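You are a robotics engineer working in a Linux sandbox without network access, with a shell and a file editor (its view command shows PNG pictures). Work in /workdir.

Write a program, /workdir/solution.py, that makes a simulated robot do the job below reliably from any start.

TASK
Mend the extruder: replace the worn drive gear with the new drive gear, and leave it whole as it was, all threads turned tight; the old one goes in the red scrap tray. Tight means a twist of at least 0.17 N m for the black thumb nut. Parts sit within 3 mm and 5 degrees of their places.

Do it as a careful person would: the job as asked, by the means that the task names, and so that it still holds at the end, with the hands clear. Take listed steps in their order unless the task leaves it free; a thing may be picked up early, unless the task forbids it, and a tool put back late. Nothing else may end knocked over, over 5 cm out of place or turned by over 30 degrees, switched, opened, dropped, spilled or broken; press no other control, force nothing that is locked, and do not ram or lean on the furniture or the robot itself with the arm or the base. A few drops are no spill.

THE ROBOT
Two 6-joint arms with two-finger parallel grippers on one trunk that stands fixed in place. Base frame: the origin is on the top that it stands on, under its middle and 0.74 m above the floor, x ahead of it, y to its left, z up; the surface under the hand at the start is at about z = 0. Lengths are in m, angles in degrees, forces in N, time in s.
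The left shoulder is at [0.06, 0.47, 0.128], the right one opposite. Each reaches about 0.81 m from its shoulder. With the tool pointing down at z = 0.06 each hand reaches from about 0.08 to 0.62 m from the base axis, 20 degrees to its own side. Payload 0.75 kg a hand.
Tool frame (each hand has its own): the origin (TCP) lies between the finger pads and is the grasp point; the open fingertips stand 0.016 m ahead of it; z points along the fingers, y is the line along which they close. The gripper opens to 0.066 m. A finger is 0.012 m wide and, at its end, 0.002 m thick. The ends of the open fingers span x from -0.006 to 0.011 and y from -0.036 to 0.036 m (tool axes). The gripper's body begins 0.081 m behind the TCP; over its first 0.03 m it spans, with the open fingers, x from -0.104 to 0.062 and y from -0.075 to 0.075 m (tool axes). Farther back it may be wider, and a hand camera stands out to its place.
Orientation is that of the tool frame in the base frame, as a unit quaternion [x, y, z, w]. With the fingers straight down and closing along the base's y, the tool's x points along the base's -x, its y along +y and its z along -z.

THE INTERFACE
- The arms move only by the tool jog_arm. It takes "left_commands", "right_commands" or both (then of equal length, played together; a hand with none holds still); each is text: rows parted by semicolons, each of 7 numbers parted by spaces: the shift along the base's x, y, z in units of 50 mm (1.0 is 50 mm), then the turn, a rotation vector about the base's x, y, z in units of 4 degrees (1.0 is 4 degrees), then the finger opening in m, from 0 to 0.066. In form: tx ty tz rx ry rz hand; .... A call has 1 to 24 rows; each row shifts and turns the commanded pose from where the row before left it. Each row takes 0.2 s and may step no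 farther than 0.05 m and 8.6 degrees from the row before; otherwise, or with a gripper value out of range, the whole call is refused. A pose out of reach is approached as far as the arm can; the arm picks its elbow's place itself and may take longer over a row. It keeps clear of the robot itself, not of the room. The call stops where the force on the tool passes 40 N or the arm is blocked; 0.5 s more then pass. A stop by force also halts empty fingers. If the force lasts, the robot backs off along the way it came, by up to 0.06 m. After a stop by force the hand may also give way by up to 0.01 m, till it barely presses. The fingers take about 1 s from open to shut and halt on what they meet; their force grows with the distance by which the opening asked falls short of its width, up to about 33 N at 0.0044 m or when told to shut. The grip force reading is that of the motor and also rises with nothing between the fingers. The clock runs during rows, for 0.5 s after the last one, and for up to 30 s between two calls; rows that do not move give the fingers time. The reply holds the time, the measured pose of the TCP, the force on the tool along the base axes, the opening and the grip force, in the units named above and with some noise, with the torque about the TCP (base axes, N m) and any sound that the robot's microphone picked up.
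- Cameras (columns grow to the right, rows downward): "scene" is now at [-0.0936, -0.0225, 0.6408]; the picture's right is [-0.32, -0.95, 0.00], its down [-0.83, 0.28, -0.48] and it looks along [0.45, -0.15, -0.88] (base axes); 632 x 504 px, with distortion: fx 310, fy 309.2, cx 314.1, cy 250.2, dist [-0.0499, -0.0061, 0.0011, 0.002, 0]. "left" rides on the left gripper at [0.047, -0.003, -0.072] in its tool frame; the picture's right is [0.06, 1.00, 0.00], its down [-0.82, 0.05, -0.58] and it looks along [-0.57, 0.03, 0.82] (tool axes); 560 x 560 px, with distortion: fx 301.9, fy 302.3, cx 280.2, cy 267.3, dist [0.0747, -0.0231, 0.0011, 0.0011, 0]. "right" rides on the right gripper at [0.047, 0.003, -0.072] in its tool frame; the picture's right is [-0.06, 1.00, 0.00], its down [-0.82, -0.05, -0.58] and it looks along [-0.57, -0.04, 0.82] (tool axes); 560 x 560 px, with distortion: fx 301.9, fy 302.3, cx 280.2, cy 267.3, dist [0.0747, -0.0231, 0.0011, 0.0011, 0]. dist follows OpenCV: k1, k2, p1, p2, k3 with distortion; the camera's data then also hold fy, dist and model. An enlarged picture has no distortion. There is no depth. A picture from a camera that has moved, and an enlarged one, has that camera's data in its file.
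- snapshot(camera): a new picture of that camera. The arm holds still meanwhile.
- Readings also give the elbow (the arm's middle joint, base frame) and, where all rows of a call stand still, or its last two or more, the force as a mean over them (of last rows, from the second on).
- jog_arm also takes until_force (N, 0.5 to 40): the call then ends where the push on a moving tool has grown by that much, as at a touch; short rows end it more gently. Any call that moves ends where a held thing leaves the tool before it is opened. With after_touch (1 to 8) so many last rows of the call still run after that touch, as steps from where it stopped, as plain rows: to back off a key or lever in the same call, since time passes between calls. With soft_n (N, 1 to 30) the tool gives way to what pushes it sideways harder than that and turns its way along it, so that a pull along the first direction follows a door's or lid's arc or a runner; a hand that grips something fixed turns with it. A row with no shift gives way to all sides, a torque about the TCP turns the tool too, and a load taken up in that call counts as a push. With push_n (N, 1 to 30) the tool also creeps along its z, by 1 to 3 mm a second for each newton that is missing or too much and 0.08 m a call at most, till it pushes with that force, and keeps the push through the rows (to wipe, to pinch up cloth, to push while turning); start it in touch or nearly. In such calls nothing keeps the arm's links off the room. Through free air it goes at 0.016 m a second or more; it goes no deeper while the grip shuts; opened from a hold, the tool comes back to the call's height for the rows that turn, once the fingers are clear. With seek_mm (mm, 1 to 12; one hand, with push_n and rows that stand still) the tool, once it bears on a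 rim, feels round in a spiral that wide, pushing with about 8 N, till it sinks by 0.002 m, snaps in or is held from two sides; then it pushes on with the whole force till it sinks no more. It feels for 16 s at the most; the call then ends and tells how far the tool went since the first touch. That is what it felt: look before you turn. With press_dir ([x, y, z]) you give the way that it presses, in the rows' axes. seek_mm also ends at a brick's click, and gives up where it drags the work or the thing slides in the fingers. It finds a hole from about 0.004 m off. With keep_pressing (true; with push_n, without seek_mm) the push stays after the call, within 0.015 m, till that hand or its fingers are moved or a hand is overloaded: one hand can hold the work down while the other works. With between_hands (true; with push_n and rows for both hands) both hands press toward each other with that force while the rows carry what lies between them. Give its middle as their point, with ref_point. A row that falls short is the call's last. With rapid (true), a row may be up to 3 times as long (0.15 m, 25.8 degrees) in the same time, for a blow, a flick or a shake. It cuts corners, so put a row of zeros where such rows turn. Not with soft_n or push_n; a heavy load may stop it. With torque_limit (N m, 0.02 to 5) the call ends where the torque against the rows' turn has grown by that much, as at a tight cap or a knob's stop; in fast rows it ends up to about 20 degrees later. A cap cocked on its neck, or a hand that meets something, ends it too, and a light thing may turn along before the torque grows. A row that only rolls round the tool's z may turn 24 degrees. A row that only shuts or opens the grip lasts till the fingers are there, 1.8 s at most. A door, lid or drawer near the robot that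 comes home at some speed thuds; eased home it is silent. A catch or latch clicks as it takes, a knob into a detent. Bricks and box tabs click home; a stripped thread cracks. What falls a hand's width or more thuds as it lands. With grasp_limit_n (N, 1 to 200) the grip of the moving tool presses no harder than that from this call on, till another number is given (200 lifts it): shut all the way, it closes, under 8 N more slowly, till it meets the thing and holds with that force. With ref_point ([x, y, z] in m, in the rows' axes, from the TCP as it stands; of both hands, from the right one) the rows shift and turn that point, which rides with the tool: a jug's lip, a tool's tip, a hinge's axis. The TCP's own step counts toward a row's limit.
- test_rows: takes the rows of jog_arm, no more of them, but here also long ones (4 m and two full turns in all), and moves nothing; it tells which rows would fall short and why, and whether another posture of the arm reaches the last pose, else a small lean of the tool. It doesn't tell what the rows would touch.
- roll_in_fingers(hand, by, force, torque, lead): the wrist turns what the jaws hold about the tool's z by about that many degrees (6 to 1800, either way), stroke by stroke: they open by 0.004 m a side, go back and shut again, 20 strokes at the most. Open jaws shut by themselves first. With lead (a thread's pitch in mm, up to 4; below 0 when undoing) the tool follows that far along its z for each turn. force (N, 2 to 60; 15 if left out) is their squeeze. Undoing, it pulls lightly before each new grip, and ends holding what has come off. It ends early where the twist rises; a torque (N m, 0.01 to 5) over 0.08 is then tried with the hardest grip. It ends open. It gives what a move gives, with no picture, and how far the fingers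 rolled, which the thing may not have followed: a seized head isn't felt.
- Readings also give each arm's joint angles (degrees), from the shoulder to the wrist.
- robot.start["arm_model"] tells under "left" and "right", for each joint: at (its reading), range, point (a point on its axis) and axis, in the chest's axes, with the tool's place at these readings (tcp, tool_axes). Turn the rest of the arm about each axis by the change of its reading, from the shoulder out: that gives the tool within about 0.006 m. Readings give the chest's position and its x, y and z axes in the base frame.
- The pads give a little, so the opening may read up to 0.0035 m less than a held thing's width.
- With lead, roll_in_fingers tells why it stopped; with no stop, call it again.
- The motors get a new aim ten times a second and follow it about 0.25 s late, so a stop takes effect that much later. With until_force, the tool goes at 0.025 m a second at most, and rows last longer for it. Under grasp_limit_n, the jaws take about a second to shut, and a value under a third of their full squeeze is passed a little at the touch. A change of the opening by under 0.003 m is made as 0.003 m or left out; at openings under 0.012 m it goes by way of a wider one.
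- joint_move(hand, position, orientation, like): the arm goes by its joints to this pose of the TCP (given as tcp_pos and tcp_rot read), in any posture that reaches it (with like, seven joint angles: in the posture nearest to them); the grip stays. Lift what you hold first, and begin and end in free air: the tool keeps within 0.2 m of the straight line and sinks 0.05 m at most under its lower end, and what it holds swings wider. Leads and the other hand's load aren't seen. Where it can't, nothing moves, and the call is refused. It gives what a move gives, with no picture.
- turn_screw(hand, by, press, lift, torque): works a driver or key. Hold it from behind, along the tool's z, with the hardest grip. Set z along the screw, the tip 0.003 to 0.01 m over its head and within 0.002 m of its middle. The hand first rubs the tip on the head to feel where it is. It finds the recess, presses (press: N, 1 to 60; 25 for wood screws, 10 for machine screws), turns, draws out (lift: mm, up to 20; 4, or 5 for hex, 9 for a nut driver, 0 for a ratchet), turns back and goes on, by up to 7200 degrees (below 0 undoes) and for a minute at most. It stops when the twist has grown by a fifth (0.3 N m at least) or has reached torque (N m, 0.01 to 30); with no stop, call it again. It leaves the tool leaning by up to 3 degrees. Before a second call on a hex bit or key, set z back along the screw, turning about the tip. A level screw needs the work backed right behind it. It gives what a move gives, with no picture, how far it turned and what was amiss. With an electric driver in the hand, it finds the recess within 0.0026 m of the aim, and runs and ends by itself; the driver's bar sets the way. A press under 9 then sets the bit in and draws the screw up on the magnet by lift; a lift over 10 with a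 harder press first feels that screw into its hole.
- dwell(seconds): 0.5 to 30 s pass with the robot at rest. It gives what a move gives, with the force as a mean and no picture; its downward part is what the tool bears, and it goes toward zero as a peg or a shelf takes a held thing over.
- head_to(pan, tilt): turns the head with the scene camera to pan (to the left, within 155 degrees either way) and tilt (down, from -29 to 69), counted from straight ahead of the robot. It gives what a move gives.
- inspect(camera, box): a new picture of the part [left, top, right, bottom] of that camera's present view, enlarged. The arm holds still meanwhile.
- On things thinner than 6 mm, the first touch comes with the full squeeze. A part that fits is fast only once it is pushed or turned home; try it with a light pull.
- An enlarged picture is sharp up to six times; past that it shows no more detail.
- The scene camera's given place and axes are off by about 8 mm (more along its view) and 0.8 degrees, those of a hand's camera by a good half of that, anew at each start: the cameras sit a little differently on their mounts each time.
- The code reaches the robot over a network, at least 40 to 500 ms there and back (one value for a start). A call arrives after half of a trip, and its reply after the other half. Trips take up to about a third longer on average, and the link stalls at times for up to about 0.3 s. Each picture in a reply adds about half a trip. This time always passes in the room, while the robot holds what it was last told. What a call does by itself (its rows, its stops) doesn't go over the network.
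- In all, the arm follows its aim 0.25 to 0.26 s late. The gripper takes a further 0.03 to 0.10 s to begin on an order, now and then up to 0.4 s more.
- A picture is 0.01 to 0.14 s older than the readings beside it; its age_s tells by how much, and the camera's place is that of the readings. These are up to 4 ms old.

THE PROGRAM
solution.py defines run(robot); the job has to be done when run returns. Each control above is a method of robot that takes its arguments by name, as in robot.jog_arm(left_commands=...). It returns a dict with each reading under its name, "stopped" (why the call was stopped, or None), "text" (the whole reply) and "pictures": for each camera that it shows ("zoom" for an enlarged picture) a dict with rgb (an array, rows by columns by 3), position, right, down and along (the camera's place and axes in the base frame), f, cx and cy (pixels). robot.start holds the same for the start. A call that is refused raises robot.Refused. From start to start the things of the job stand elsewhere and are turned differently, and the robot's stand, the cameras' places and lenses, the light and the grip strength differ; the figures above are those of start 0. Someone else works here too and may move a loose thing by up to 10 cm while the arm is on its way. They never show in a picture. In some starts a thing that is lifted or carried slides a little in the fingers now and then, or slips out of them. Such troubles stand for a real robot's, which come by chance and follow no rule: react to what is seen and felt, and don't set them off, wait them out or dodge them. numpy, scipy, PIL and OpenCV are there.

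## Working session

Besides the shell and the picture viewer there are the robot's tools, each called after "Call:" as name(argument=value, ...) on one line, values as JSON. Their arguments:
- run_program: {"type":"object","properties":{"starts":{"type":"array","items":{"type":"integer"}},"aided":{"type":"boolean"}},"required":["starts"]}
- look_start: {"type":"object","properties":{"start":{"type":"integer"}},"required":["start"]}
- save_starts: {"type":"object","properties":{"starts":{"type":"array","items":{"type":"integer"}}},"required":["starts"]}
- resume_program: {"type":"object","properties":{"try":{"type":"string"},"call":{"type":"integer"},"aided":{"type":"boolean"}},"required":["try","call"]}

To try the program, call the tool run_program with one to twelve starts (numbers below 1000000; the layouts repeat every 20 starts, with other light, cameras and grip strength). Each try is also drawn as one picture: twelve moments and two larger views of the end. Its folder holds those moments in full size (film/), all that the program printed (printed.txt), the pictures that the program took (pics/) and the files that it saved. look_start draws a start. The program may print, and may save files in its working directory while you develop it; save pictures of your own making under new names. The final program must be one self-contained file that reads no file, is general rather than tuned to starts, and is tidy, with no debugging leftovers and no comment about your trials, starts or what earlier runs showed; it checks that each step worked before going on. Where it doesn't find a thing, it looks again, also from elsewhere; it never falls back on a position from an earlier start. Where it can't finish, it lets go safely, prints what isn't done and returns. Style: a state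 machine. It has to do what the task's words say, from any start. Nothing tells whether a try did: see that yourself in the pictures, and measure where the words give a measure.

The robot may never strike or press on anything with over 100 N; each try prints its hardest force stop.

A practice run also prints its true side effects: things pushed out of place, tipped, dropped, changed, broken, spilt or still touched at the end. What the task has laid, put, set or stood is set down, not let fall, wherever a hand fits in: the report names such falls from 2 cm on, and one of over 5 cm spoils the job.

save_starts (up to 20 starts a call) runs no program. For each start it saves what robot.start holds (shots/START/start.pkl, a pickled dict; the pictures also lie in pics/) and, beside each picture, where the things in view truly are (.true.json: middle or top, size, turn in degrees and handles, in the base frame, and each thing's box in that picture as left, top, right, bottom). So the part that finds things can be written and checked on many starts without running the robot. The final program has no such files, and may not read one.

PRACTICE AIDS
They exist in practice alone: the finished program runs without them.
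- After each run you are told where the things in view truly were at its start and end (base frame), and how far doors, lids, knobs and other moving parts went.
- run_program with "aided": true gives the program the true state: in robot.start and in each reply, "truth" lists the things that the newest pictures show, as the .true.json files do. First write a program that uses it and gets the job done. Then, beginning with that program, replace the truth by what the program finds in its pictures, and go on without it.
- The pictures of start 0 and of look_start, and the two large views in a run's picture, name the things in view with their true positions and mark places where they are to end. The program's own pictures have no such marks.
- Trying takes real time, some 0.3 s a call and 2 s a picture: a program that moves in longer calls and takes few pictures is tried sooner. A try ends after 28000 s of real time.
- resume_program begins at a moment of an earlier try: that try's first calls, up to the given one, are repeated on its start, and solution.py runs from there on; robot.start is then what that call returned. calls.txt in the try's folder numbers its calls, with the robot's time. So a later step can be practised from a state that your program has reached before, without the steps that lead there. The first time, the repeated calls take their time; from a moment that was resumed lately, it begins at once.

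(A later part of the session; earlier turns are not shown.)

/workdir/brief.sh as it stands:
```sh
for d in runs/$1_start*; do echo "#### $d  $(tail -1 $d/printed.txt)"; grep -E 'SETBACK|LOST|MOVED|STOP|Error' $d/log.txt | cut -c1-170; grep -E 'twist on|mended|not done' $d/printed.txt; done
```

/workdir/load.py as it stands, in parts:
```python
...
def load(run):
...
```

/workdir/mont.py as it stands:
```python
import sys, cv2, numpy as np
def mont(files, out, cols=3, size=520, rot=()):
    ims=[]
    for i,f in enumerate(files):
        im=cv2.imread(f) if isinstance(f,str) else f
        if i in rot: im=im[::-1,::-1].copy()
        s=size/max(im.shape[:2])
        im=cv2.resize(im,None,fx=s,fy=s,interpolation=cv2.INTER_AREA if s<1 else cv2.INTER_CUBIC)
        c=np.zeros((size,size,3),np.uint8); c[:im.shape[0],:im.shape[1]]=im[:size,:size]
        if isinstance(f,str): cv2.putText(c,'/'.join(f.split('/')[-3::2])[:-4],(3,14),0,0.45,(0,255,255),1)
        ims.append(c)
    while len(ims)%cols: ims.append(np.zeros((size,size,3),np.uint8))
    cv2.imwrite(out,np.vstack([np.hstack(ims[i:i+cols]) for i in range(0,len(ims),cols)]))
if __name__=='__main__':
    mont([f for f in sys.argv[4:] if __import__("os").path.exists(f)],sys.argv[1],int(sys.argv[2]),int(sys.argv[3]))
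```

Call:
run_program(starts=[1,2,5,3], aided=true)

```text
start 1: the program ran to its end; ended at 705 s after 397 calls; force stops 0; side effects: none; picture: runs/039_start1/film.png
truly, at the start (base frame, m): extruder middle [0.238, 0.0, 0.051], turned -96.0 degrees; new drive gear middle [0.234, 0.17, 0.016], turned -86.0 degrees; extruder cover middle [0.238, 0.0, 0.084], turned -96.0 degrees; black thumb nut middle [0.236, -0.024, 0.096], turned -96.0 degrees; scrap top [0.24, -0.185, 0.004], turned -105.0 degrees; extruder leaflet middle [0.476, -0.073, 0.133], turned -90.0 degrees; red scrap tray middle [0.24, -0.185, 0.013], turned -105.0 degrees; blue parts tray middle [0.234, 0.17, 0.006], turned -86.0 degrees; teal refill coil middle [0.45, 0.42, 0.018], turned -172.0 degrees
truly, at the end (base frame, m): extruder middle [0.238, -0.002, 0.051], turned -96.0 degrees; new drive gear middle [0.238, -0.002, 0.068], turned -24.0 degrees; extruder cover middle [0.238, -0.002, 0.084], turned -96.0 degrees; black thumb nut middle [0.235, -0.026, 0.096], turned 57.0 degrees; worn drive gear middle [0.24, -0.183, 0.014], turned -121.0 degrees; scrap top [0.24, -0.185, 0.004], turned -105.0 degrees; red scrap tray middle [0.24, -0.185, 0.013], turned -105.0 degrees; teal refill coil middle [0.45, 0.42, 0.018], turned -172.0 degrees; blue parts tray middle [0.234, 0.17, 0.006], turned -86.0 degrees; extruder leaflet middle [0.476, -0.073, 0.133], turned -90.0 degrees
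0 survey
5 unscrew
113 park
124 take_off
141 park
152 take_off
172 scrap
190 pick_up
209 fit
235 pick_up
245 fit
272 pick_up
280 fit
304 tighten
  twist on the nut: 0.58 N m
393 check
the extruder is mended
calls 397 pics 77 cpu 40

start 2: the program ran to its end; ended at 729 s after 412 calls; force stops 0; side effects: none; picture: runs/039_start2/film.png
truly, at the start (base frame, m): extruder middle [0.366, -0.007, 0.051], turned -63.0 degrees; new drive gear middle [0.348, 0.146, 0.016], turned -88.0 degrees; extruder cover middle [0.366, -0.007, 0.084], turned -63.0 degrees; black thumb nut middle [0.377, -0.028, 0.096], turned -63.0 degrees; worn drive gear middle [0.366, -0.007, 0.068], turned -63.0 degrees; scrap top [0.319, -0.178, 0.004], turned -84.0 degrees; blue parts tray middle [0.348, 0.146, 0.006], turned -88.0 degrees; red scrap tray middle [0.319, -0.178, 0.013], turned -84.0 degrees; extruder leaflet middle [0.581, -0.024, 0.133], turned -93.0 degrees; teal refill coil middle [0.55, 0.42, 0.018], turned -172.0 degrees
truly, at the end (base frame, m): extruder middle [0.362, -0.016, 0.051], turned -71.0 degrees; new drive gear middle [0.362, -0.016, 0.068], turned -62.0 degrees; extruder cover middle [0.362, -0.015, 0.084], turned -71.0 degrees; black thumb nut middle [0.37, -0.038, 0.096], turned 163.0 degrees; worn drive gear middle [0.318, -0.179, 0.014], turned 46.0 degrees; scrap top [0.319, -0.178, 0.004], turned -84.0 degrees; red scrap tray middle [0.319, -0.178, 0.013], turned -84.0 degrees; blue parts tray middle [0.348, 0.146, 0.006], turned -88.0 degrees; teal refill coil middle [0.55, 0.42, 0.018], turned -172.0 degrees; extruder leaflet middle [0.581, -0.024, 0.133], turned -93.0 degrees
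0 survey
5 unscrew
100 park
111 take_off
131 park
141 take_off
162 scrap
177 pick_up
191 pick_up
201 fit
239 pick_up
248 fit
273 pick_up
282 fit
313 tighten
  twist on the nut: 0.39 N m
407 check
the extruder is mended
calls 412 pics 79 cpu 40

start 5: the program ran to its end; ended at 749 s after 407 calls; force stops 0; side effects: none; picture: runs/039_start5/film.png
truly, at the start (base frame, m): extruder middle [0.281, 0.001, 0.051], turned -47.0 degrees; new drive gear middle [0.273, 0.191, 0.016], turned -110.0 degrees; extruder cover middle [0.281, 0.001, 0.084], turned -47.0 degrees; black thumb nut middle [0.298, -0.016, 0.096], turned -47.0 degrees; scrap top [0.289, -0.216, 0.004], turned -88.0 degrees; red scrap tray middle [0.289, -0.216, 0.013], turned -88.0 degrees; extruder leaflet middle [0.539, -0.108, 0.133], turned -94.0 degrees; blue parts tray middle [0.273, 0.191, 0.006], turned -110.0 degrees
truly, at the end (base frame, m): extruder middle [0.281, -0.003, 0.051], turned -50.0 degrees; new drive gear middle [0.281, -0.003, 0.068], turned 30.0 degrees; extruder cover middle [0.281, -0.003, 0.084], turned -50.0 degrees; black thumb nut middle [0.296, -0.021, 0.096], turned 180.0 degrees; worn drive gear middle [0.288, -0.217, 0.014], turned -134.0 degrees; scrap top [0.289, -0.216, 0.004], turned -88.0 degrees; red scrap tray middle [0.289, -0.216, 0.013], turned -88.0 degrees; blue parts tray middle [0.273, 0.191, 0.006], turned -110.0 degrees; teal refill coil middle [0.5, 0.37, 0.018], turned -172.0 degrees; extruder leaflet middle [0.539, -0.108, 0.133], turned -94.0 degrees
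0 survey
7 unscrew
104 park
114 take_off
130 park
140 take_off
160 scrap
176 pick_up
196 fit
237 pick_up
247 fit
277 pick_up
286 fit
313 tighten
  twist on the nut: 0.42 N m
403 check
the extruder is mended
calls 407 pics 80 cpu 40

start 3: the program ran to its end; ended at 628 s after 375 calls; force stops 0; side effects: none; picture: runs/039_start3/film.png
truly, at the start (base frame, m): extruder middle [0.206, 0.026, 0.051], turned -148.0 degrees; new drive gear middle [0.25, 0.196, 0.016], turned -100.0 degrees; extruder cover middle [0.206, 0.026, 0.084], turned -148.0 degrees; black thumb nut middle [0.186, 0.014, 0.096], turned -148.0 degrees; scrap top [0.224, -0.176, 0.004], turned -67.0 degrees; extruder leaflet middle [0.458, -0.099, 0.133], turned -88.0 degrees; blue parts tray middle [0.25, 0.196, 0.006], turned -100.0 degrees; red scrap tray middle [0.224, -0.176, 0.013], turned -67.0 degrees; teal refill coil middle [0.45, 0.42, 0.018], turned -172.0 degrees
truly, at the end (base frame, m): extruder middle [0.198, 0.031, 0.051], turned -156.0 degrees; new drive gear middle [0.198, 0.031, 0.068], turned -77.0 degrees; extruder cover middle [0.198, 0.032, 0.084], turned -157.0 degrees; black thumb nut middle [0.176, 0.022, 0.096], turned 162.0 degrees; worn drive gear middle [0.223, -0.173, 0.014], turned -120.0 degrees; scrap top [0.224, -0.175, 0.004], turned -67.0 degrees; blue parts tray middle [0.25, 0.196, 0.006], turned -100.0 degrees; teal refill coil middle [0.45, 0.42, 0.018], turned -172.0 degrees; red scrap tray middle [0.224, -0.175, 0.013], turned -67.0 degrees; extruder leaflet middle [0.458, -0.099, 0.133], turned -88.0 degrees
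0 survey
5 unscrew
105 park
116 take_off
135 park
145 take_off
173 scrap
189 pick_up
200 fit
226 pick_up
235 fit
259 pick_up
270 fit
288 tighten
  twist on the nut: 0.41 N m
371 check
the extruder is mended
calls 375 pics 76 cpu 34
```

```bash
cd /workdir; sh brief.sh 039; grep -E 'held|shut|ENGAGED|lowered|height (cover|new)|plan|spot' runs/039_start3/log.txt | cut -c1-170
```

```text
#### runs/039_start1  calls 397 pics 77 cpu 40
 374   674 STOP stopped in row 12 (right hand): the torque grew by the amount asked; the commanded pose is now the measured one
  twist on the nut: 0.58 N m
the extruder is mended
#### runs/039_start2  calls 412 pics 79 cpu 40
 391   700 STOP stopped in row 14 (right hand): the torque grew by the amount asked; the commanded pose is now the measured one
  twist on the nut: 0.39 N m
the extruder is mended
#### runs/039_start3  calls 375 pics 76 cpu 34
 360   607 STOP stopped in row 12 (left hand): the torque grew by the amount asked; the commanded pose is now the measured one
  twist on the nut: 0.41 N m
the extruder is mended
#### runs/039_start5  calls 407 pics 80 cpu 40
 390   724 STOP stopped in row 13 (right hand): the torque grew by the amount asked; the commanded pose is now the measured one
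  twist on the nut: 0.42 N m
the extruder is mended
 104   173  held 0.66 [ 4.22  0.08 22.58] [-0.03 -0.   -1.  ] w 23.40
 105   173  spot [0.12 0.18 0.  ]
 108   178  held 0.62 [ 4.14  0.05 22.68] [-0.03 -0.   -1.  ] w 23.40
 128   210  shut cover 28.80 [13.5   0.   19.01] [ 73.52  25.35  79.61  -2.29  76.28 -77.39]
 134   218  held 0.78 [13.27  0.04 18.63] [-0.01  0.   -1.  ] w 28.80
 135   218  spot [0.36 0.32 0.  ]
 138   225  held 0.83 [13.15  0.   18.76] [-0.01  0.   -1.  ] w 28.80
 165   279  shut worn gear 20.20 [ 3.85  0.   24.01] [72.22 35.71 65.    2.2  79.89 41.09]
 172   289  held 0.74 [ 3.18  0.11 24.14] [-0.01 -0.   -1.  ] w 20.20
 178   296  held 0.76 [ 3.26  0.08 26.76] [-0.01 -0.   -1.  ] w 20.20
 189   311  plan left [257.31 200.77  29.36] [-0.45 -0.12 -0.88] [ 40.39  17.88 111.87  22.09  70.09  41.39]
 198   326  shut new gear 20.50 [-2.76  0.   24.48] [ 40.67  18.42 110.77  22.45  70.76  41.9 ]
 200   328  held 0.86 [-2.83  0.19 24.53] [ 0.47 -0.01 -0.88] w 20.50
 205   336  held 0.90 [-3.45  0.21 25.95] [ 0.46 -0.01 -0.89] w 20.20
 214   347  held 0.91 [-3.41  0.2  26.42] [ 0.45 -0.01 -0.89] w 20.20
 214   347  ENGAGED new gear [-0.02  0.04 22.54 -0.42  0.28  0.  ]
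 220   359  lowered new gear [ 0.1  -0.17 -0.77 -0.07 -0.13  0.  ]
 226   371  height new gear 1.21 ([0.206, 0.026, 0.068], -69.0, 0)
 226   371  plan left [353.68 296.25  19.37] [ 0.01 -0.   -1.  ] [ 30.7   10.49 120.06  -2.61  50.17 -75.93]
 233   383  shut cover 29.40 [25.2   0.   17.96] [ 30.85  10.72 119.67  -2.87  50.66 -75.89]
 235   384  held 0.75 [25.65 -0.34 17.52] [-0.    0.01 -1.  ] w 29.40
 241   395  held 0.78 [25.02 -0.21 19.26] [ 0.05 -0.   -1.  ] w 29.40
 249   405  held 0.76 [25.24 -0.23 19.14] [ 0.06  0.   -1.  ] w 29.40
 249   405  ENGAGED cover [ 0.28  0.48 17.58  0.16  0.53 -0.02]
 254   414  lowered cover [ 0.2   0.26  1.35 -0.27 -0.07  0.03]
 259   423  height cover 0.30 ([0.206, 0.027, 0.084], -149.0, 0)
 259   423  plan left [116.23 172.35  17.11] [ 0.23  0.42 -0.88] [ 88.32  19.92 111.67 -16.72  75.08 -24.35]
 268   438  shut thumb nut 23.40 [-0.62  0.   19.66] [ 88.36  19.9  111.32 -16.82  75.31 -24.41]
 270   440  held 0.79 [-0.13 -0.01 18.39] [ 0.46  0.01 -0.89] w 23.40
 276   455  held 0.78 [-0.22 -0.03 18.17] [ 0.46  0.01 -0.89] w 23.00
 283   464  held 0.79 [-0.49 -0.   18.2 ] [ 0.46  0.   -0.89] w 23.00
 283   464  ENGAGED thumb nut [ 0.22 -0.86  6.6   0.18 -0.36  0.  ]
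 283   464  lowered thumb nut [ 0.22 -0.86  6.6   0.18 -0.36  0.  ]
 374   624  height cover 0.20 ([0.198, 0.032, 0.084], -157.0, 0)
```

Call:
run_program(starts=[4,6,7,8,9,10,11,12], aided=true)

```text
start 4: the program ran to its end; ended at 727 s after 368 calls; force stops 0; side effects: none; picture: runs/040_start4/film.png
truly, at the start (base frame, m): extruder middle [0.289, 0.04, 0.051], turned -96.0 degrees; new drive gear middle [0.231, 0.191, 0.016], turned -104.0 degrees; extruder cover middle [0.289, 0.04, 0.084], turned -96.0 degrees; black thumb nut middle [0.287, 0.016, 0.096], turned -96.0 degrees; scrap top [0.221, -0.168, 0.004], turned -84.0 degrees; extruder leaflet middle [0.483, -0.015, 0.133], turned -83.0 degrees; blue parts tray middle [0.231, 0.191, 0.006], turned -104.0 degrees; red scrap tray middle [0.221, -0.168, 0.013], turned -84.0 degrees; teal refill coil middle [0.45, 0.42, 0.018], turned -172.0 degrees
truly, at the end (base frame, m): extruder middle [0.283, 0.04, 0.051], turned -102.0 degrees; new drive gear middle [0.283, 0.041, 0.068], turned -56.0 degrees; extruder cover middle [0.283, 0.041, 0.084], turned -102.0 degrees; black thumb nut middle [0.278, 0.017, 0.096], turned -20.0 degrees; worn drive gear middle [0.221, -0.169, 0.014], turned -122.0 degrees; scrap top [0.221, -0.168, 0.004], turned -84.0 degrees; teal refill coil middle [0.45, 0.42, 0.018], turned -172.0 degrees; blue parts tray middle [0.231, 0.191, 0.006], turned -104.0 degrees; red scrap tray middle [0.221, -0.168, 0.013], turned -84.0 degrees; extruder leaflet middle [0.483, -0.015, 0.133], turned -83.0 degrees
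0 survey
5 unscrew
101 park
111 take_off
126 park
136 take_off
163 scrap
179 pick_up
188 fit
211 pick_up
219 fit
245 pick_up
255 fit
278 tighten
  twist on the nut: 0.47 N m
364 check
the extruder is mended
calls 368 pics 76 cpu 56

start 6: the program ran to its end; ended at 835 s after 454 calls; force stops 0; side effects: none; picture: runs/040_start6/film.png
truly, at the start (base frame, m): extruder middle [0.259, 0.061, 0.051], turned -62.0 degrees; new drive gear middle [0.302, 0.235, 0.016], turned -59.0 degrees; extruder cover middle [0.259, 0.061, 0.084], turned -62.0 degrees; black thumb nut middle [0.271, 0.04, 0.096], turned -62.0 degrees; scrap top [0.276, -0.123, 0.004], turned -111.0 degrees; blue parts tray middle [0.302, 0.235, 0.006], turned -59.0 degrees; red scrap tray middle [0.276, -0.123, 0.013], turned -111.0 degrees; extruder leaflet middle [0.513, 0.001, 0.133], turned -90.0 degrees; teal refill coil middle [0.5, 0.47, 0.018], turned -172.0 degrees
truly, at the end (base frame, m): extruder middle [0.259, 0.063, 0.051], turned -62.0 degrees; new drive gear middle [0.259, 0.063, 0.068], turned -14.0 degrees; extruder cover middle [0.259, 0.064, 0.084], turned -62.0 degrees; black thumb nut middle [0.27, 0.042, 0.096], turned 70.0 degrees; worn drive gear middle [0.275, -0.122, 0.014], turned -113.0 degrees; scrap top [0.276, -0.123, 0.004], turned -111.0 degrees; blue parts tray middle [0.303, 0.235, 0.006], turned -59.0 degrees; red scrap tray middle [0.276, -0.123, 0.013], turned -111.0 degrees; teal refill coil middle [0.5, 0.47, 0.018], turned -172.0 degrees; extruder leaflet middle [0.513, 0.001, 0.133], turned -90.0 degrees
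0 survey
6 unscrew
100 park
111 take_off
127 park
137 take_off
163 scrap
179 pick_up
  the left arm was stopped: stopped in row 6 (left hand): the held thing left the tool; the commanded pose is now the measured one
189 regroup
  the new gear is missing
190 survey
195 search
227 pick_up
  the new gear is missing
233 search
263 pick_up
274 fit
298 pick_up
307 fit
334 pick_up
342 fit
360 tighten
  twist on the nut: 0.31 N m
450 check
the extruder is mended
calls 454 pics 133 cpu 55

start 7: the program ran to its end; ended at 658 s after 391 calls; force stops 0; side effects: none; picture: runs/040_start7/film.png
truly, at the start (base frame, m): extruder middle [0.286, -0.042, 0.051], turned -124.0 degrees; new drive gear middle [0.299, 0.194, 0.016], turned -74.0 degrees; extruder cover middle [0.286, -0.042, 0.084], turned -124.0 degrees; black thumb nut middle [0.273, -0.062, 0.096], turned -124.0 degrees; scrap top [0.275, -0.232, 0.004], turned -100.0 degrees; blue parts tray middle [0.299, 0.194, 0.006], turned -74.0 degrees; red scrap tray middle [0.275, -0.232, 0.013], turned -100.0 degrees; extruder leaflet middle [0.527, -0.075, 0.133], turned -86.0 degrees; teal refill coil middle [0.5, 0.37, 0.018], turned -172.0 degrees
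truly, at the end (base frame, m): extruder middle [0.283, -0.045, 0.051], turned -122.0 degrees; new drive gear middle [0.283, -0.045, 0.068], turned -47.0 degrees; extruder cover middle [0.284, -0.045, 0.084], turned -121.0 degrees; black thumb nut middle [0.271, -0.065, 0.096], turned 98.0 degrees; worn drive gear middle [0.274, -0.232, 0.014], turned -135.0 degrees; scrap top [0.275, -0.232, 0.004], turned -100.0 degrees; red scrap tray middle [0.275, -0.232, 0.013], turned -100.0 degrees; blue parts tray middle [0.3, 0.194, 0.006], turned -74.0 degrees; teal refill coil middle [0.5, 0.37, 0.018], turned -172.0 degrees; extruder leaflet middle [0.527, -0.075, 0.133], turned -86.0 degrees
0 survey
7 unscrew
99 park
110 take_off
129 park
139 take_off
161 scrap
177 pick_up
196 fit
224 pick_up
233 fit
261 pick_up
269 fit
288 tighten
  twist on the nut: 0.41 N m
387 check
the extruder is mended
calls 391 pics 78 cpu 28

start 8: the program ran to its end; ended at 733 s after 432 calls; force stops 0; side effects: none; picture: runs/040_start8/film.png
truly, at the start (base frame, m): extruder middle [0.309, -0.068, 0.051], turned -118.0 degrees; new drive gear middle [0.282, 0.184, 0.016], turned -81.0 degrees; extruder cover middle [0.309, -0.068, 0.084], turned -118.0 degrees; black thumb nut middle [0.298, -0.089, 0.096], turned -118.0 degrees; scrap top [0.294, -0.224, 0.004], turned -95.0 degrees; red scrap tray middle [0.294, -0.224, 0.013], turned -95.0 degrees; extruder leaflet middle [0.531, -0.121, 0.133], turned -91.0 degrees; blue parts tray middle [0.282, 0.184, 0.006], turned -81.0 degrees; teal refill coil middle [0.5, 0.37, 0.018], turned -172.0 degrees
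truly, at the end (base frame, m): extruder middle [0.308, -0.072, 0.051], turned -120.0 degrees; new drive gear middle [0.308, -0.072, 0.068], turned -6.0 degrees; extruder cover middle [0.308, -0.072, 0.084], turned -120.0 degrees; black thumb nut middle [0.296, -0.093, 0.096], turned 65.0 degrees; worn drive gear middle [0.294, -0.225, 0.014], turned -119.0 degrees; scrap top [0.294, -0.224, 0.004], turned -95.0 degrees; red scrap tray middle [0.294, -0.224, 0.013], turned -95.0 degrees; blue parts tray middle [0.282, 0.185, 0.006], turned -81.0 degrees; teal refill coil middle [0.5, 0.37, 0.018], turned -172.0 degrees; extruder leaflet middle [0.531, -0.121, 0.133], turned -91.0 degrees
0 survey
5 unscrew
109 park
120 take_off
139 park
150 take_off
171 scrap
186 pick_up
209 fit
233 pick_up
241 fit
  the right arm was stopped: stopped in row 5 (right hand): the held thing left the tool; the commanded pose is now the measured one
242 regroup
  the cover is missing
243 survey
249 search
253 pick_up
263 fit
295 pick_up
  the thumb nut is missing
297 search
302 pick_up
311 fit
330 tighten
  twist on the nut: 0.48 N m
428 check
the extruder is mended
calls 432 pics 87 cpu 31

start 9: the program ran to its end; ended at 1342 s after 801 calls; force stops 0; side effects: none; picture: runs/040_start9/film.png
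truly, at the start (base frame, m): extruder middle [0.144, 0.003, 0.051], turned -136.0 degrees; new drive gear middle [0.223, 0.226, 0.016], turned -112.0 degrees; extruder cover middle [0.144, 0.003, 0.084], turned -136.0 degrees; black thumb nut middle [0.127, -0.013, 0.096], turned -136.0 degrees; scrap top [0.229, -0.192, 0.004], turned -90.0 degrees; extruder leaflet middle [0.482, 0.056, 0.133], turned -93.0 degrees; blue parts tray middle [0.223, 0.226, 0.006], turned -112.0 degrees; red scrap tray middle [0.229, -0.192, 0.013], turned -90.0 degrees; teal refill coil middle [0.45, 0.42, 0.018], turned -172.0 degrees
truly, at the end (base frame, m): extruder middle [0.14, -0.002, 0.051], turned -133.0 degrees; extruder cover middle [0.14, -0.001, 0.084], turned -133.0 degrees; black thumb nut middle [0.124, -0.019, 0.096], turned -108.0 degrees; worn drive gear middle [0.23, -0.192, 0.014], turned -120.0 degrees; scrap top [0.229, -0.191, 0.004], turned -90.0 degrees; blue parts tray middle [0.223, 0.225, 0.006], turned -112.0 degrees; red scrap tray middle [0.229, -0.191, 0.013], turned -90.0 degrees; teal refill coil middle [0.45, 0.42, 0.018], turned -172.0 degrees; extruder leaflet middle [0.482, 0.056, 0.133], turned -93.0 degrees
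0 survey
5 unscrew
  the nut does not come off
261 regroup
263 survey
268 unscrew
332 park
342 take_off
358 park
368 take_off
386 scrap
402 pick_up
427 fit
451 pick_up
461 fit
490 pick_up
498 fit
518 tighten
  twist on the nut: 0.42 N m
797 check
the extruder is mended
calls 801 pics 131 cpu 144

start 10: the program ran to its end; ended at 663 s after 388 calls; force stops 0; side effects: none; picture: runs/040_start10/film.png
truly, at the start (base frame, m): extruder middle [0.266, -0.017, 0.051], turned -138.0 degrees; new drive gear middle [0.288, 0.181, 0.016], turned -89.0 degrees; extruder cover middle [0.266, -0.017, 0.084], turned -138.0 degrees; black thumb nut middle [0.248, -0.033, 0.096], turned -138.0 degrees; scrap top [0.279, -0.228, 0.004], turned -59.0 degrees; extruder leaflet middle [0.525, -0.133, 0.133], turned -84.0 degrees; blue parts tray middle [0.288, 0.181, 0.006], turned -89.0 degrees; red scrap tray middle [0.279, -0.228, 0.013], turned -59.0 degrees; teal refill coil middle [0.5, 0.37, 0.018], turned -172.0 degrees
truly, at the end (base frame, m): extruder middle [0.264, -0.019, 0.051], turned -136.0 degrees; new drive gear middle [0.264, -0.019, 0.068], turned -59.0 degrees; extruder cover middle [0.264, -0.02, 0.084], turned -136.0 degrees; black thumb nut middle [0.246, -0.036, 0.096], turned 113.0 degrees; worn drive gear middle [0.28, -0.229, 0.014], turned -135.0 degrees; scrap top [0.28, -0.227, 0.004], turned -59.0 degrees; red scrap tray middle [0.28, -0.227, 0.013], turned -59.0 degrees; blue parts tray middle [0.288, 0.181, 0.006], turned -89.0 degrees; teal refill coil middle [0.5, 0.37, 0.018], turned -172.0 degrees; extruder leaflet middle [0.525, -0.133, 0.133], turned -84.0 degrees
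0 survey
8 unscrew
99 park
110 take_off
127 park
137 take_off
160 scrap
176 pick_up
197 fit
219 pick_up
227 fit
259 pick_up
268 fit
288 tighten
  twist on the nut: 0.43 N m
384 check
the extruder is mended
calls 388 pics 79 cpu 49

start 11: the program ran to its end; ended at 769 s after 388 calls; force stops 0; side effects: none; picture: runs/040_start11/film.png
truly, at the start (base frame, m): extruder middle [0.289, 0.093, 0.051], turned -81.0 degrees; new drive gear middle [0.255, 0.25, 0.016], turned -96.0 degrees; extruder cover middle [0.289, 0.093, 0.084], turned -81.0 degrees; black thumb nut middle [0.293, 0.07, 0.096], turned -81.0 degrees; scrap top [0.219, -0.136, 0.004], turned -96.0 degrees; extruder leaflet middle [0.487, 0.078, 0.133], turned -85.0 degrees; red scrap tray middle [0.219, -0.136, 0.013], turned -96.0 degrees; blue parts tray middle [0.255, 0.25, 0.006], turned -96.0 degrees; teal refill coil middle [0.45, 0.47, 0.018], turned -172.0 degrees
truly, at the end (base frame, m): extruder middle [0.289, 0.093, 0.051], turned -81.0 degrees; extruder cover middle [0.29, 0.093, 0.084], turned -81.0 degrees; black thumb nut middle [0.293, 0.069, 0.096], turned 30.0 degrees; worn drive gear middle [0.216, -0.137, 0.014], turned -155.0 degrees; scrap top [0.219, -0.136, 0.004], turned -96.0 degrees; blue parts tray middle [0.255, 0.25, 0.006], turned -96.0 degrees; teal refill coil middle [0.45, 0.47, 0.018], turned -172.0 degrees; red scrap tray middle [0.219, -0.136, 0.013], turned -96.0 degrees; extruder leaflet middle [0.487, 0.078, 0.133], turned -85.0 degrees
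0 survey
5 unscrew
104 park
115 take_off
135 park
145 take_off
180 scrap
197 pick_up
208 fit
233 pick_up
241 fit
265 pick_up
275 fit
297 tighten
  twist on the nut: 0.46 N m
384 check
the extruder is mended
calls 388 pics 76 cpu 40

start 12: the program ran to its end; ended at 584 s after 341 calls; force stops 0; side effects: none; picture: runs/040_start12/film.png
truly, at the start (base frame, m): extruder middle [0.168, 0.061, 0.051], turned -131.0 degrees; new drive gear middle [0.229, 0.224, 0.016], turned -88.0 degrees; extruder cover middle [0.168, 0.061, 0.084], turned -131.0 degrees; black thumb nut middle [0.152, 0.043, 0.096], turned -131.0 degrees; scrap top [0.222, -0.182, 0.004], turned -126.0 degrees; extruder leaflet middle [0.457, 0.062, 0.133], turned -77.0 degrees; blue parts tray middle [0.229, 0.224, 0.006], turned -88.0 degrees; red scrap tray middle [0.222, -0.182, 0.013], turned -126.0 degrees; teal refill coil middle [0.45, 0.42, 0.018], turned -172.0 degrees
truly, at the end (base frame, m): extruder middle [0.167, 0.061, 0.051], turned -131.0 degrees; new drive gear middle [0.323, 0.173, 0.011], turned -172.0 degrees; extruder cover middle [0.116, 0.276, 0.005], turned -105.0 degrees; black thumb nut middle [0.076, 0.195, 0.007], turned 45.0 degrees; worn drive gear middle [0.222, -0.182, 0.014], turned -120.0 degrees; scrap top [0.222, -0.181, 0.004], turned -126.0 degrees; blue parts tray middle [0.229, 0.223, 0.006], turned -88.0 degrees; red scrap tray middle [0.222, -0.181, 0.013], turned -126.0 degrees; teal refill coil middle [0.45, 0.42, 0.018], turned -172.0 degrees; extruder leaflet middle [0.457, 0.062, 0.133], turned -77.0 degrees
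0 survey
5 unscrew
134 park
144 take_off
161 park
171 take_off
205 scrap
220 pick_up
231 fit
  the left arm was stopped: stopped in row 9 (left hand): the held thing left the tool; the commanded pose is now the measured one
232 regroup
  the new gear is missing
233 survey
238 search
  the new gear is not to be found
270 regroup
270 survey
275 search
  the new gear is not to be found
306 regroup
306 survey
310 search
  the new gear is not to be found
339 regroup
339 withdraw
not done: the new gear is not fitted, the cover is not fitted, the thumb nut is not fitted, the nut is not tight
calls 341 pics 118 cpu 41
```

```bash
cd /workdir && for a in "6 186 266" "8 238 256" "8 295 305" "12 228 250"; do set -- $a; echo "### $1"; awk -v a=$2 -v b=$3 '$1>=a && $1<=b' runs/040_start$1/log.txt | grep -vE 'settle|leaflet|SAID|tray' | tr -s ' ' | cut -c1-170 | awk '!/ part /||c++<6' | head -44; done
```

```text
### 6
 187 369 part new gear 0.88 [ 0.63 -0.12 2.05 -0.43 -0.37 11.52] ([0.302, 0.235, 0.016], -59.0, 0)
 188 371 shut new gear 20.40 [-2.84 0. 23.04] [ 25.02 14.88 117.11 34.8 63.12 54.8 ]
 189 373 STOP stopped in row 6 (left hand): the held thing left the tool; the commanded pose is now the measured one
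 189 373 SETBACK the left arm was stopped: stopped in row 6 (left hand): the held thing left the tool; the commanded pose is now the measured one
 189 373 == regroup new gear
 190 374 push [ 0.03 -0.11 -0.11] F [-6.9 2.7 -2.5] tw 0.20 w 0.00 off [ 47.26 183.64 -30.05 -0.93 -0.56 0. ]
 190 374 LOST new gear [308.95 241.64 28.38 0.08 1.14] ([0.302, 0.235, 0.016], -64.0, 0)
 190 374 == survey 
 195 383 scene [261.56 57.88 0.43 -62.19 0.17] ([0.259, 0.061, 0.051], -62.0, 0)
 195 383 == search 
 195 383 strangers [[-168.78 167.79 10. ]
 197 389 strangers [[487.41 7.94 10. ]
 198 389 part new gear 0.30 [22.43 -1. 4.29 0.01 -0.01 4.94] ([0.302, 0.235, 0.016], -64.0, 0)
 199 389 part new gear 0.21 [ 2.41 -18.5 5.47 -0.18 -0.1 -4.52] ([0.302, 0.235, 0.016], -64.0, 0)
 201 393 strangers [[ 488.56 -494.87 10. ]
 202 393 part new gear 0.15 [ -3.15 -14.32 0.66 0.02 0.08 -0.84] ([0.302, 0.235, 0.016], -64.0, 0)
 203 393 part new gear 0.00 [ 0. 0. 0. 0. 0. -10.59] ([0.302, 0.235, 0.016], -64.0, 0)
 204 393 part new gear 0.21 [ 1.93 13.5 -2.66 0.02 0. 9.14] ([0.302, 0.235, 0.016], -64.0, 0)
 207 399 strangers [[313.68 115.52 10. ]
 211 403 strangers [[283.81 10.4 10. ]
 217 409 strangers [[250.86 7.39 10. ]
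 223 415 strangers [[ 312.91 246.56 10. ]
 227 415 == pick_up 
 227 415 plan left [318.66 252.94 25.07] [-0.29 -0.36 -0.89] [ 24.04 13.73 119.33 35.99 59.64 58.53]
 233 430 LOST new gear [308.72 242.01 3.24 6.55 0.76] ([0.302, 0.235, 0.016], -64.0, 0)
 233 430 == search 
 233 430 strangers [[-168.78 167.79 10. ]
 236 440 strangers [[489.95 12.16 10. ]
 240 443 strangers [[ 490. -489.83 10. ]
 244 448 strangers [[522.5 151.39 10. ]
 249 453 strangers [[282.56 9.8 10. ]
 255 458 strangers [[271.13 123.83 10. ]
 260 464 strangers [[ 290.04 -108.24 10. ]
 263 464 == pick_up 
 263 464 plan left [318.68 252.38 24.83] [-0.29 -0.36 -0.89] [ 24.06 13.84 119.27 36.13 59.65 58.39]
### 8
 238 400 part cover 0.88 [-0.13 0.4 -0.14 0.19 0.18 0.04] ([0.08, -0.179, 0.005], -89.0, 0)
 239 402 shut cover 29.40 [-19.02 0. 17.5 ] [ 88.43 0.57 134. -4.37 44.36 -5.1 ]
 241 404 part cover 0.92 [ 0.17 -0.06 -0.07 -0.07 0.13 -0.3 ] ([0.08, -0.178, 0.026], -88.0, 1)
 241 404 held 0.92 [-18.95 -0.17 17.57] [ 0. -0.01 -1. ] w 29.40
 241 404 == fit cover
 242 406 STOP stopped in row 5 (right hand): the held thing left the tool; the commanded pose is now the measured one
 242 406 SETBACK the right arm was stopped: stopped in row 5 (right hand): the held thing left the tool; the commanded pose is now the measured one
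 242 406 == regroup cover
 243 407 push [0.04 0.19 1.72] F [0.1 1.3 5.6] tw -0.01 w 0.00 off [-217.68 -107.9 -7.1 0.76 -0.17 29.31]
 243 407 LOST cover [ 81.86 -176.18 73.08 -90.04 0.54] ([0.086, -0.188, 0.005], -94.0, 0)
 243 407 == survey 
 249 417 scene [ 311.12 -71.64 0.86 -119.36 0.23] ([0.309, -0.068, 0.051], -118.0, 0)
 249 417 == search 
 249 417 strangers [[ -14.58 475.87 10. ]
 252 425 strangers [[ -7.32 469.74 10. ]
 253 425 part cover 0.86 [-2.06 2.18 0.87 -0.14 -0.17 -5.36] ([0.086, -0.188, 0.005], -94.0, 0)
 253 425 == pick_up 
 253 425 plan right [ 85.05 -205.31 18.92] [ 0. -0. -1.] [ 87.11 -1.11 136.08 -4.04 43.54 -0.94]
 255 428 part cover 0.87 [-0.14 1.02 0.35 -0.33 -0.12 -0.09] ([0.086, -0.188, 0.005], -94.0, 0)
### 8
 295 493 locate 0.85 [ 0.31 0.25 -2. -0.33 0.28 0.18]
 295 493 height cover 0.12 ([0.309, -0.068, 0.084], -118.0, 0)
 295 493 == pick_up 
 295 493 plan right [ 179.72 -171.27 19.19] [ 0.04 -0.47 -0.88] [ 76.49 23.16 105.38 -13.62 76.44 -17.43]
 297 498 part thumb nut 0.05 [33.19 3.6 0.3 0.01 0. -0.54] ([0.19, -0.09, 0.007], 101.0, 0)
 297 498 LOST thumb nut [ 180.48 -179.96 0.33 -115.41 0.18] ([0.19, -0.09, 0.007], 101.0, 0)
 297 498 == search 
 297 498 strangers [[-144.21 -74.61 10. ]
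 300 504 strangers [[ 524.11 469.73 10. ]
 301 504 part thumb nut 0.07 [11.02 -5.55 0.35 0.01 -0. 1.91] ([0.19, -0.088, 0.007], 100.0, 0)
 302 504 part thumb nut 0.74 [ 0.72 3.74 -1.74 -0.16 0.11 -2.55] ([0.19, -0.088, 0.007], 100.0, 0)
 302 504 == pick_up 
 302 504 plan right [187.21 -80.57 17.11] [ 0.25 -0.4 -0.88] [ 82.97 33.99 86.54 -22.02 80.13 -36.64]
 304 511 part thumb nut 0.85 [ 0.5 0.06 0.27 0.08 -0.16 -0.16] ([0.19, -0.088, 0.007], 100.0, 0)
### 12
 228 420 part new gear 0.91 [-0.31 -0.02 1.03 0.24 0.09 1.69] ([0.229, 0.224, 0.016], -88.0, 0)
 229 422 shut new gear 20.20 [-2.6 0. 23.79] [ 73.14 3.6 133.87 -34.72 51.21 -60. ]
 231 424 part new gear 0.82 [ 0.09 -0.09 0.04 -0.04 -0.05 1. ] ([0.23, 0.222, 0.036], -89.0, 0)
 231 424 held 0.82 [-2.53 0.11 23.78] [ 0.47 0. -0.88] w 20.20
 231 424 == fit new gear
 232 427 STOP stopped in row 9 (left hand): the held thing left the tool; the commanded pose is now the measured one
 232 427 SETBACK the left arm was stopped: stopped in row 9 (left hand): the held thing left the tool; the commanded pose is now the measured one
 232 427 == regroup new gear
 233 429 push [0.42 0.44 2.61] F [-0.4 0.3 5.7] tw 0.06 w 0.00 off [ 65.84 165.25 63.39 0.22 -0.85 0.01]
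 233 429 LOST new gear [233.62 223.94 121.89 2.04 1. ] ([0.323, 0.173, 0.011], -172.0, 90)
 233 429 == survey 
 238 439 scene [ 167.92 58.36 0.5 -131.35 0.35] ([0.167, 0.061, 0.051], -131.0, 0)
 238 439 == search 
 238 439 strangers [[ 162.19 57.17 10. ]
 240 446 strangers [[178.18 115.18 10. ]] ([0.323, 0.173, 0.011], -172.0, 90)
 241 446 part new gear 0.10 [-0.03 17.71 -1.01 0.22 -0.03 -1.77] ([0.323, 0.173, 0.011], -172.0, 90)
 243 450 strangers [[ 214.56 -104.77 10. ]
 244 450 part new gear 0.18 [-3.32 -1.48 -0.94 -0.02 0.01 -0.05] ([0.323, 0.173, 0.011], -172.0, 90)
 245 450 part new gear 0.22 [-11.02 7.48 -1.75 0.06 0.14 -5.68] ([0.323, 0.173, 0.011], -172.0, 90)
 246 450 part new gear 0.00 [ 0. 0. 0. 0. 0. -10.59] ([0.323, 0.173, 0.011], -172.0, 90)
 248 454 strangers [[ 115.9 -441.83 10. ]
```

```bash
cd /workdir && ls runs/040_start6/*wide* runs/040_start12/*wide* | head -30 | xargs -n1 basename | tr '\n' ' '; python3 mont.py tmp/m.png 3 520 runs/040_start6/v0197_wide.jpg runs/040_start6/v0223_wide.jpg runs/040_start6/v0233_newgear.jpg runs/040_start12/v0238_wide.jpg runs/040_start12/v0240_wide.jpg runs/040_start8/v0300_wide.jpg; grep -A12 -E '^ *(197|227|233) ' runs/040_start6/log.txt | tr -s ' ' | cut -c1-150 | grep -v settle | sed -n '1,12p;28,44p'
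```

```text
v0238_wide.jpg v0240_wide.jpg v0243_wide.jpg v0248_wide.jpg v0252_wide.jpg v0255_wide.jpg v0261_wide.jpg v0264_wide.jpg v0269_wide.jpg v0275_wide.jpg v0277_wide.jpg v0281_wide.jpg v0286_wide.jpg v0289_wide.jpg v0292_wide.jpg v0298_wide.jpg v0302_wide.jpg v0306_wide.jpg v0310_wide.jpg v0312_wide.jpg v0316_wide.jpg v0319_wide.jpg v0325_wide.jpg v0331_wide.jpg v0334_wide.jpg v0338_wide.jpg v0195_wide.jpg v0197_wide.jpg v0201_wide.jpg v0207_wide.jpg  197 389 strangers [[487.41 7.94 10. ]
 [479.81 126.54 10. ]] ([0.302, 0.235, 0.016], -64.0, 0)
 198 389 part new gear 0.30 [22.43 -1. 4.29 0.01 -0.01 4.94] ([0.302, 0.235, 0.016], -64.0, 0)
 199 389 part new gear 0.21 [ 2.41 -18.5 5.47 -0.18 -0.1 -4.52] ([0.302, 0.235, 0.016], -64.0, 0)
 201 393 strangers [[ 488.56 -494.87 10. ]
 [ 488.78 17.36 10. ]
 [ 304.08 202.45 10. ]
 [ 321.94 74.77 10. ]] ([0.302, 0.235, 0.016], -64.0, 0)
 202 393 part new gear 0.15 [ -3.15 -14.32 0.66 0.02 0.08 -0.84] ([0.302, 0.235, 0.016], -64.0, 0)
 203 393 part new gear 0.00 [ 0. 0. 0. 0. 0. -10.59] ([0.302, 0.235, 0.016], -64.0, 0)
 204 393 part new gear 0.21 [ 1.93 13.5 -2.66 0.02 0. 9.14] ([0.302, 0.235, 0.016], -64.0, 0)
 205 393 part new gear 0.14 [-0.58 -1.04 0.42 0. 0. -2. ] ([0.302, 0.235, 0.016], -64.0, 0)
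 [ 531.15 160.22 10. ]
 [ 162.48 434.03 10. ]
 [ 162.09 -470.24 10. ]
 [ 30.4 4.36 10. ]
 [ 483.44 169.57 10. ]] ([0.302, 0.235, 0.016], -64.0, 0)
 236 440 strangers [[489.95 12.16 10. ]
 [481.11 129.85 10. ]] ([0.302, 0.235, 0.016], -64.0, 0)
```

View /workdir/tmp/m.png

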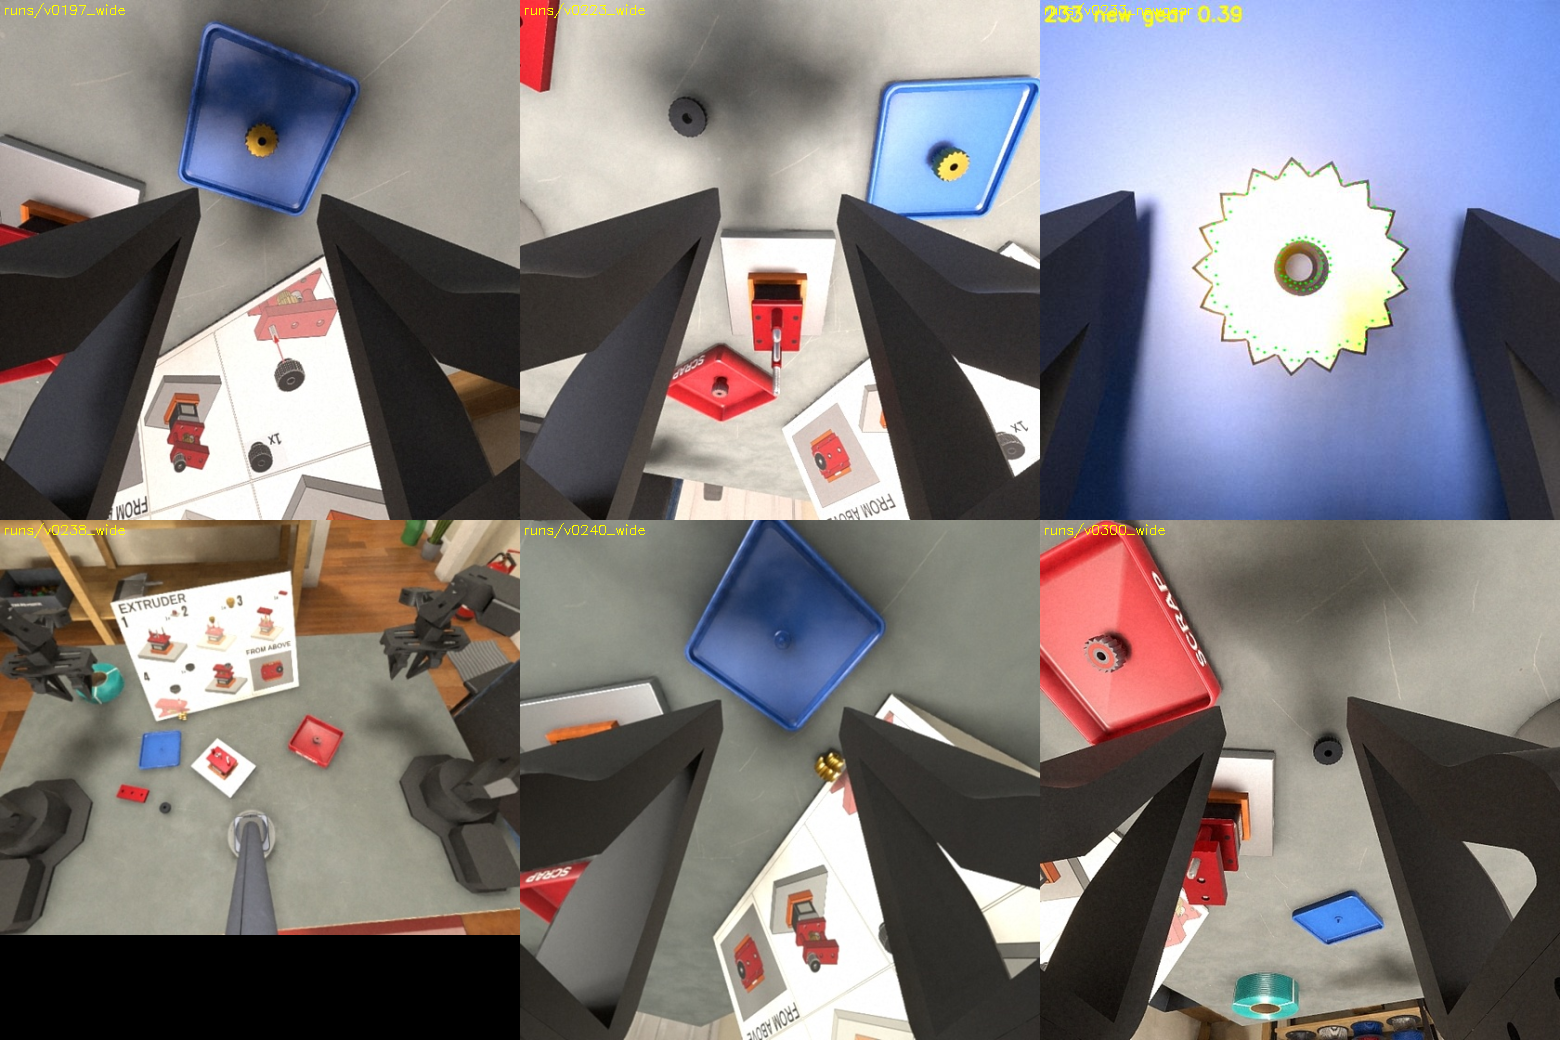

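```bash
cd /workdir && for s in 9 12 6; do grep ' spin ' runs/040_start$s/log.txt | awk '{print $4}' | sort -n | uniq -c | tr -s ' \n' ' '; echo; done; grep -A12 'STOP.*torque' runs/040_start6/log.txt | grep -E 'spin|STOP' | cut -c1-110;  grep -E ' spin -4' runs/040_start6/log.txt | awk '{print $(NF-2)}' | tr '\n' ' '; python3 - <<'E'
import json,glob
for t in json.load(open(glob.glob('/workdir/shots/12/pics/*scene.true.json')[0])):
    print({k:v for k,v in t.items() if k in('name','size','centre','yaw')})
E
grep -B1 -A3 'leaflet' runs/040_start12/log.txt | grep leaflet | head -3; ls runs/040_start12/pics | wc -l; python3 mont.py tmp/m.png 3 520 runs/040_start8/v0302_thumbnut.jpg runs/040_start8/v0253_cover.jpg runs/040_start12/v0243_wide.jpg runs/040_start12/v0255_wide.jpg runs/040_start12/v0264_wide.jpg runs/040_start12/v0269_wide.jpg
```

```text
 30 -75.00 8 -4 32 67.50 1 75.00 
 7 187.50 4 262.50 
 8 -300.00 5 -4 8 300.00 
 433   803 STOP stopped in row 14 (left hand): the torque grew by the amount asked; the commanded pose is now 
 433   803    spin -300.00 roll 48.70 F [-2.5  4.5  0. ] tw -0.20 w 23.70
 444   818    spin -4 roll 51.80 F [ 0.9 -3.4  0. ] tw 0.26 w 23.70
 445   819    spin -4 roll 48.00 F [ 0.9 -5.1  0.5] tw 0.31 w 23.70
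 446   820    spin -4 roll 43.99 F [ 0.9 -4.9  0.9] tw 0.26 w 23.70
 447   822    spin -4 roll 39.69 F [-0.2 -3.7  0.1] tw 0.22 w 23.70
 448   823    spin -4 roll 35.20 F [-1.4 -1.  -0.3] tw 0.17 w 23.50
0.26 0.31 0.26 0.22 0.17    5     8  leaflet [[0.36 0.04 0.01]] ([0.457, 0.062, 0.133], -77.0, 0)
  15    35  leaflet [[0.36 0.04 0.01]] ([0.457, 0.062, 0.133], -77.0, 0)
 238   439  leaflet [[0.36 0.04 0.01]] ([0.457, 0.062, 0.133], -77.0, 0)
242Traceback (most recent call last):
  File "<stdin>", line 3, in <module>
AttributeError: 'str' object has no attribute 'items'
```

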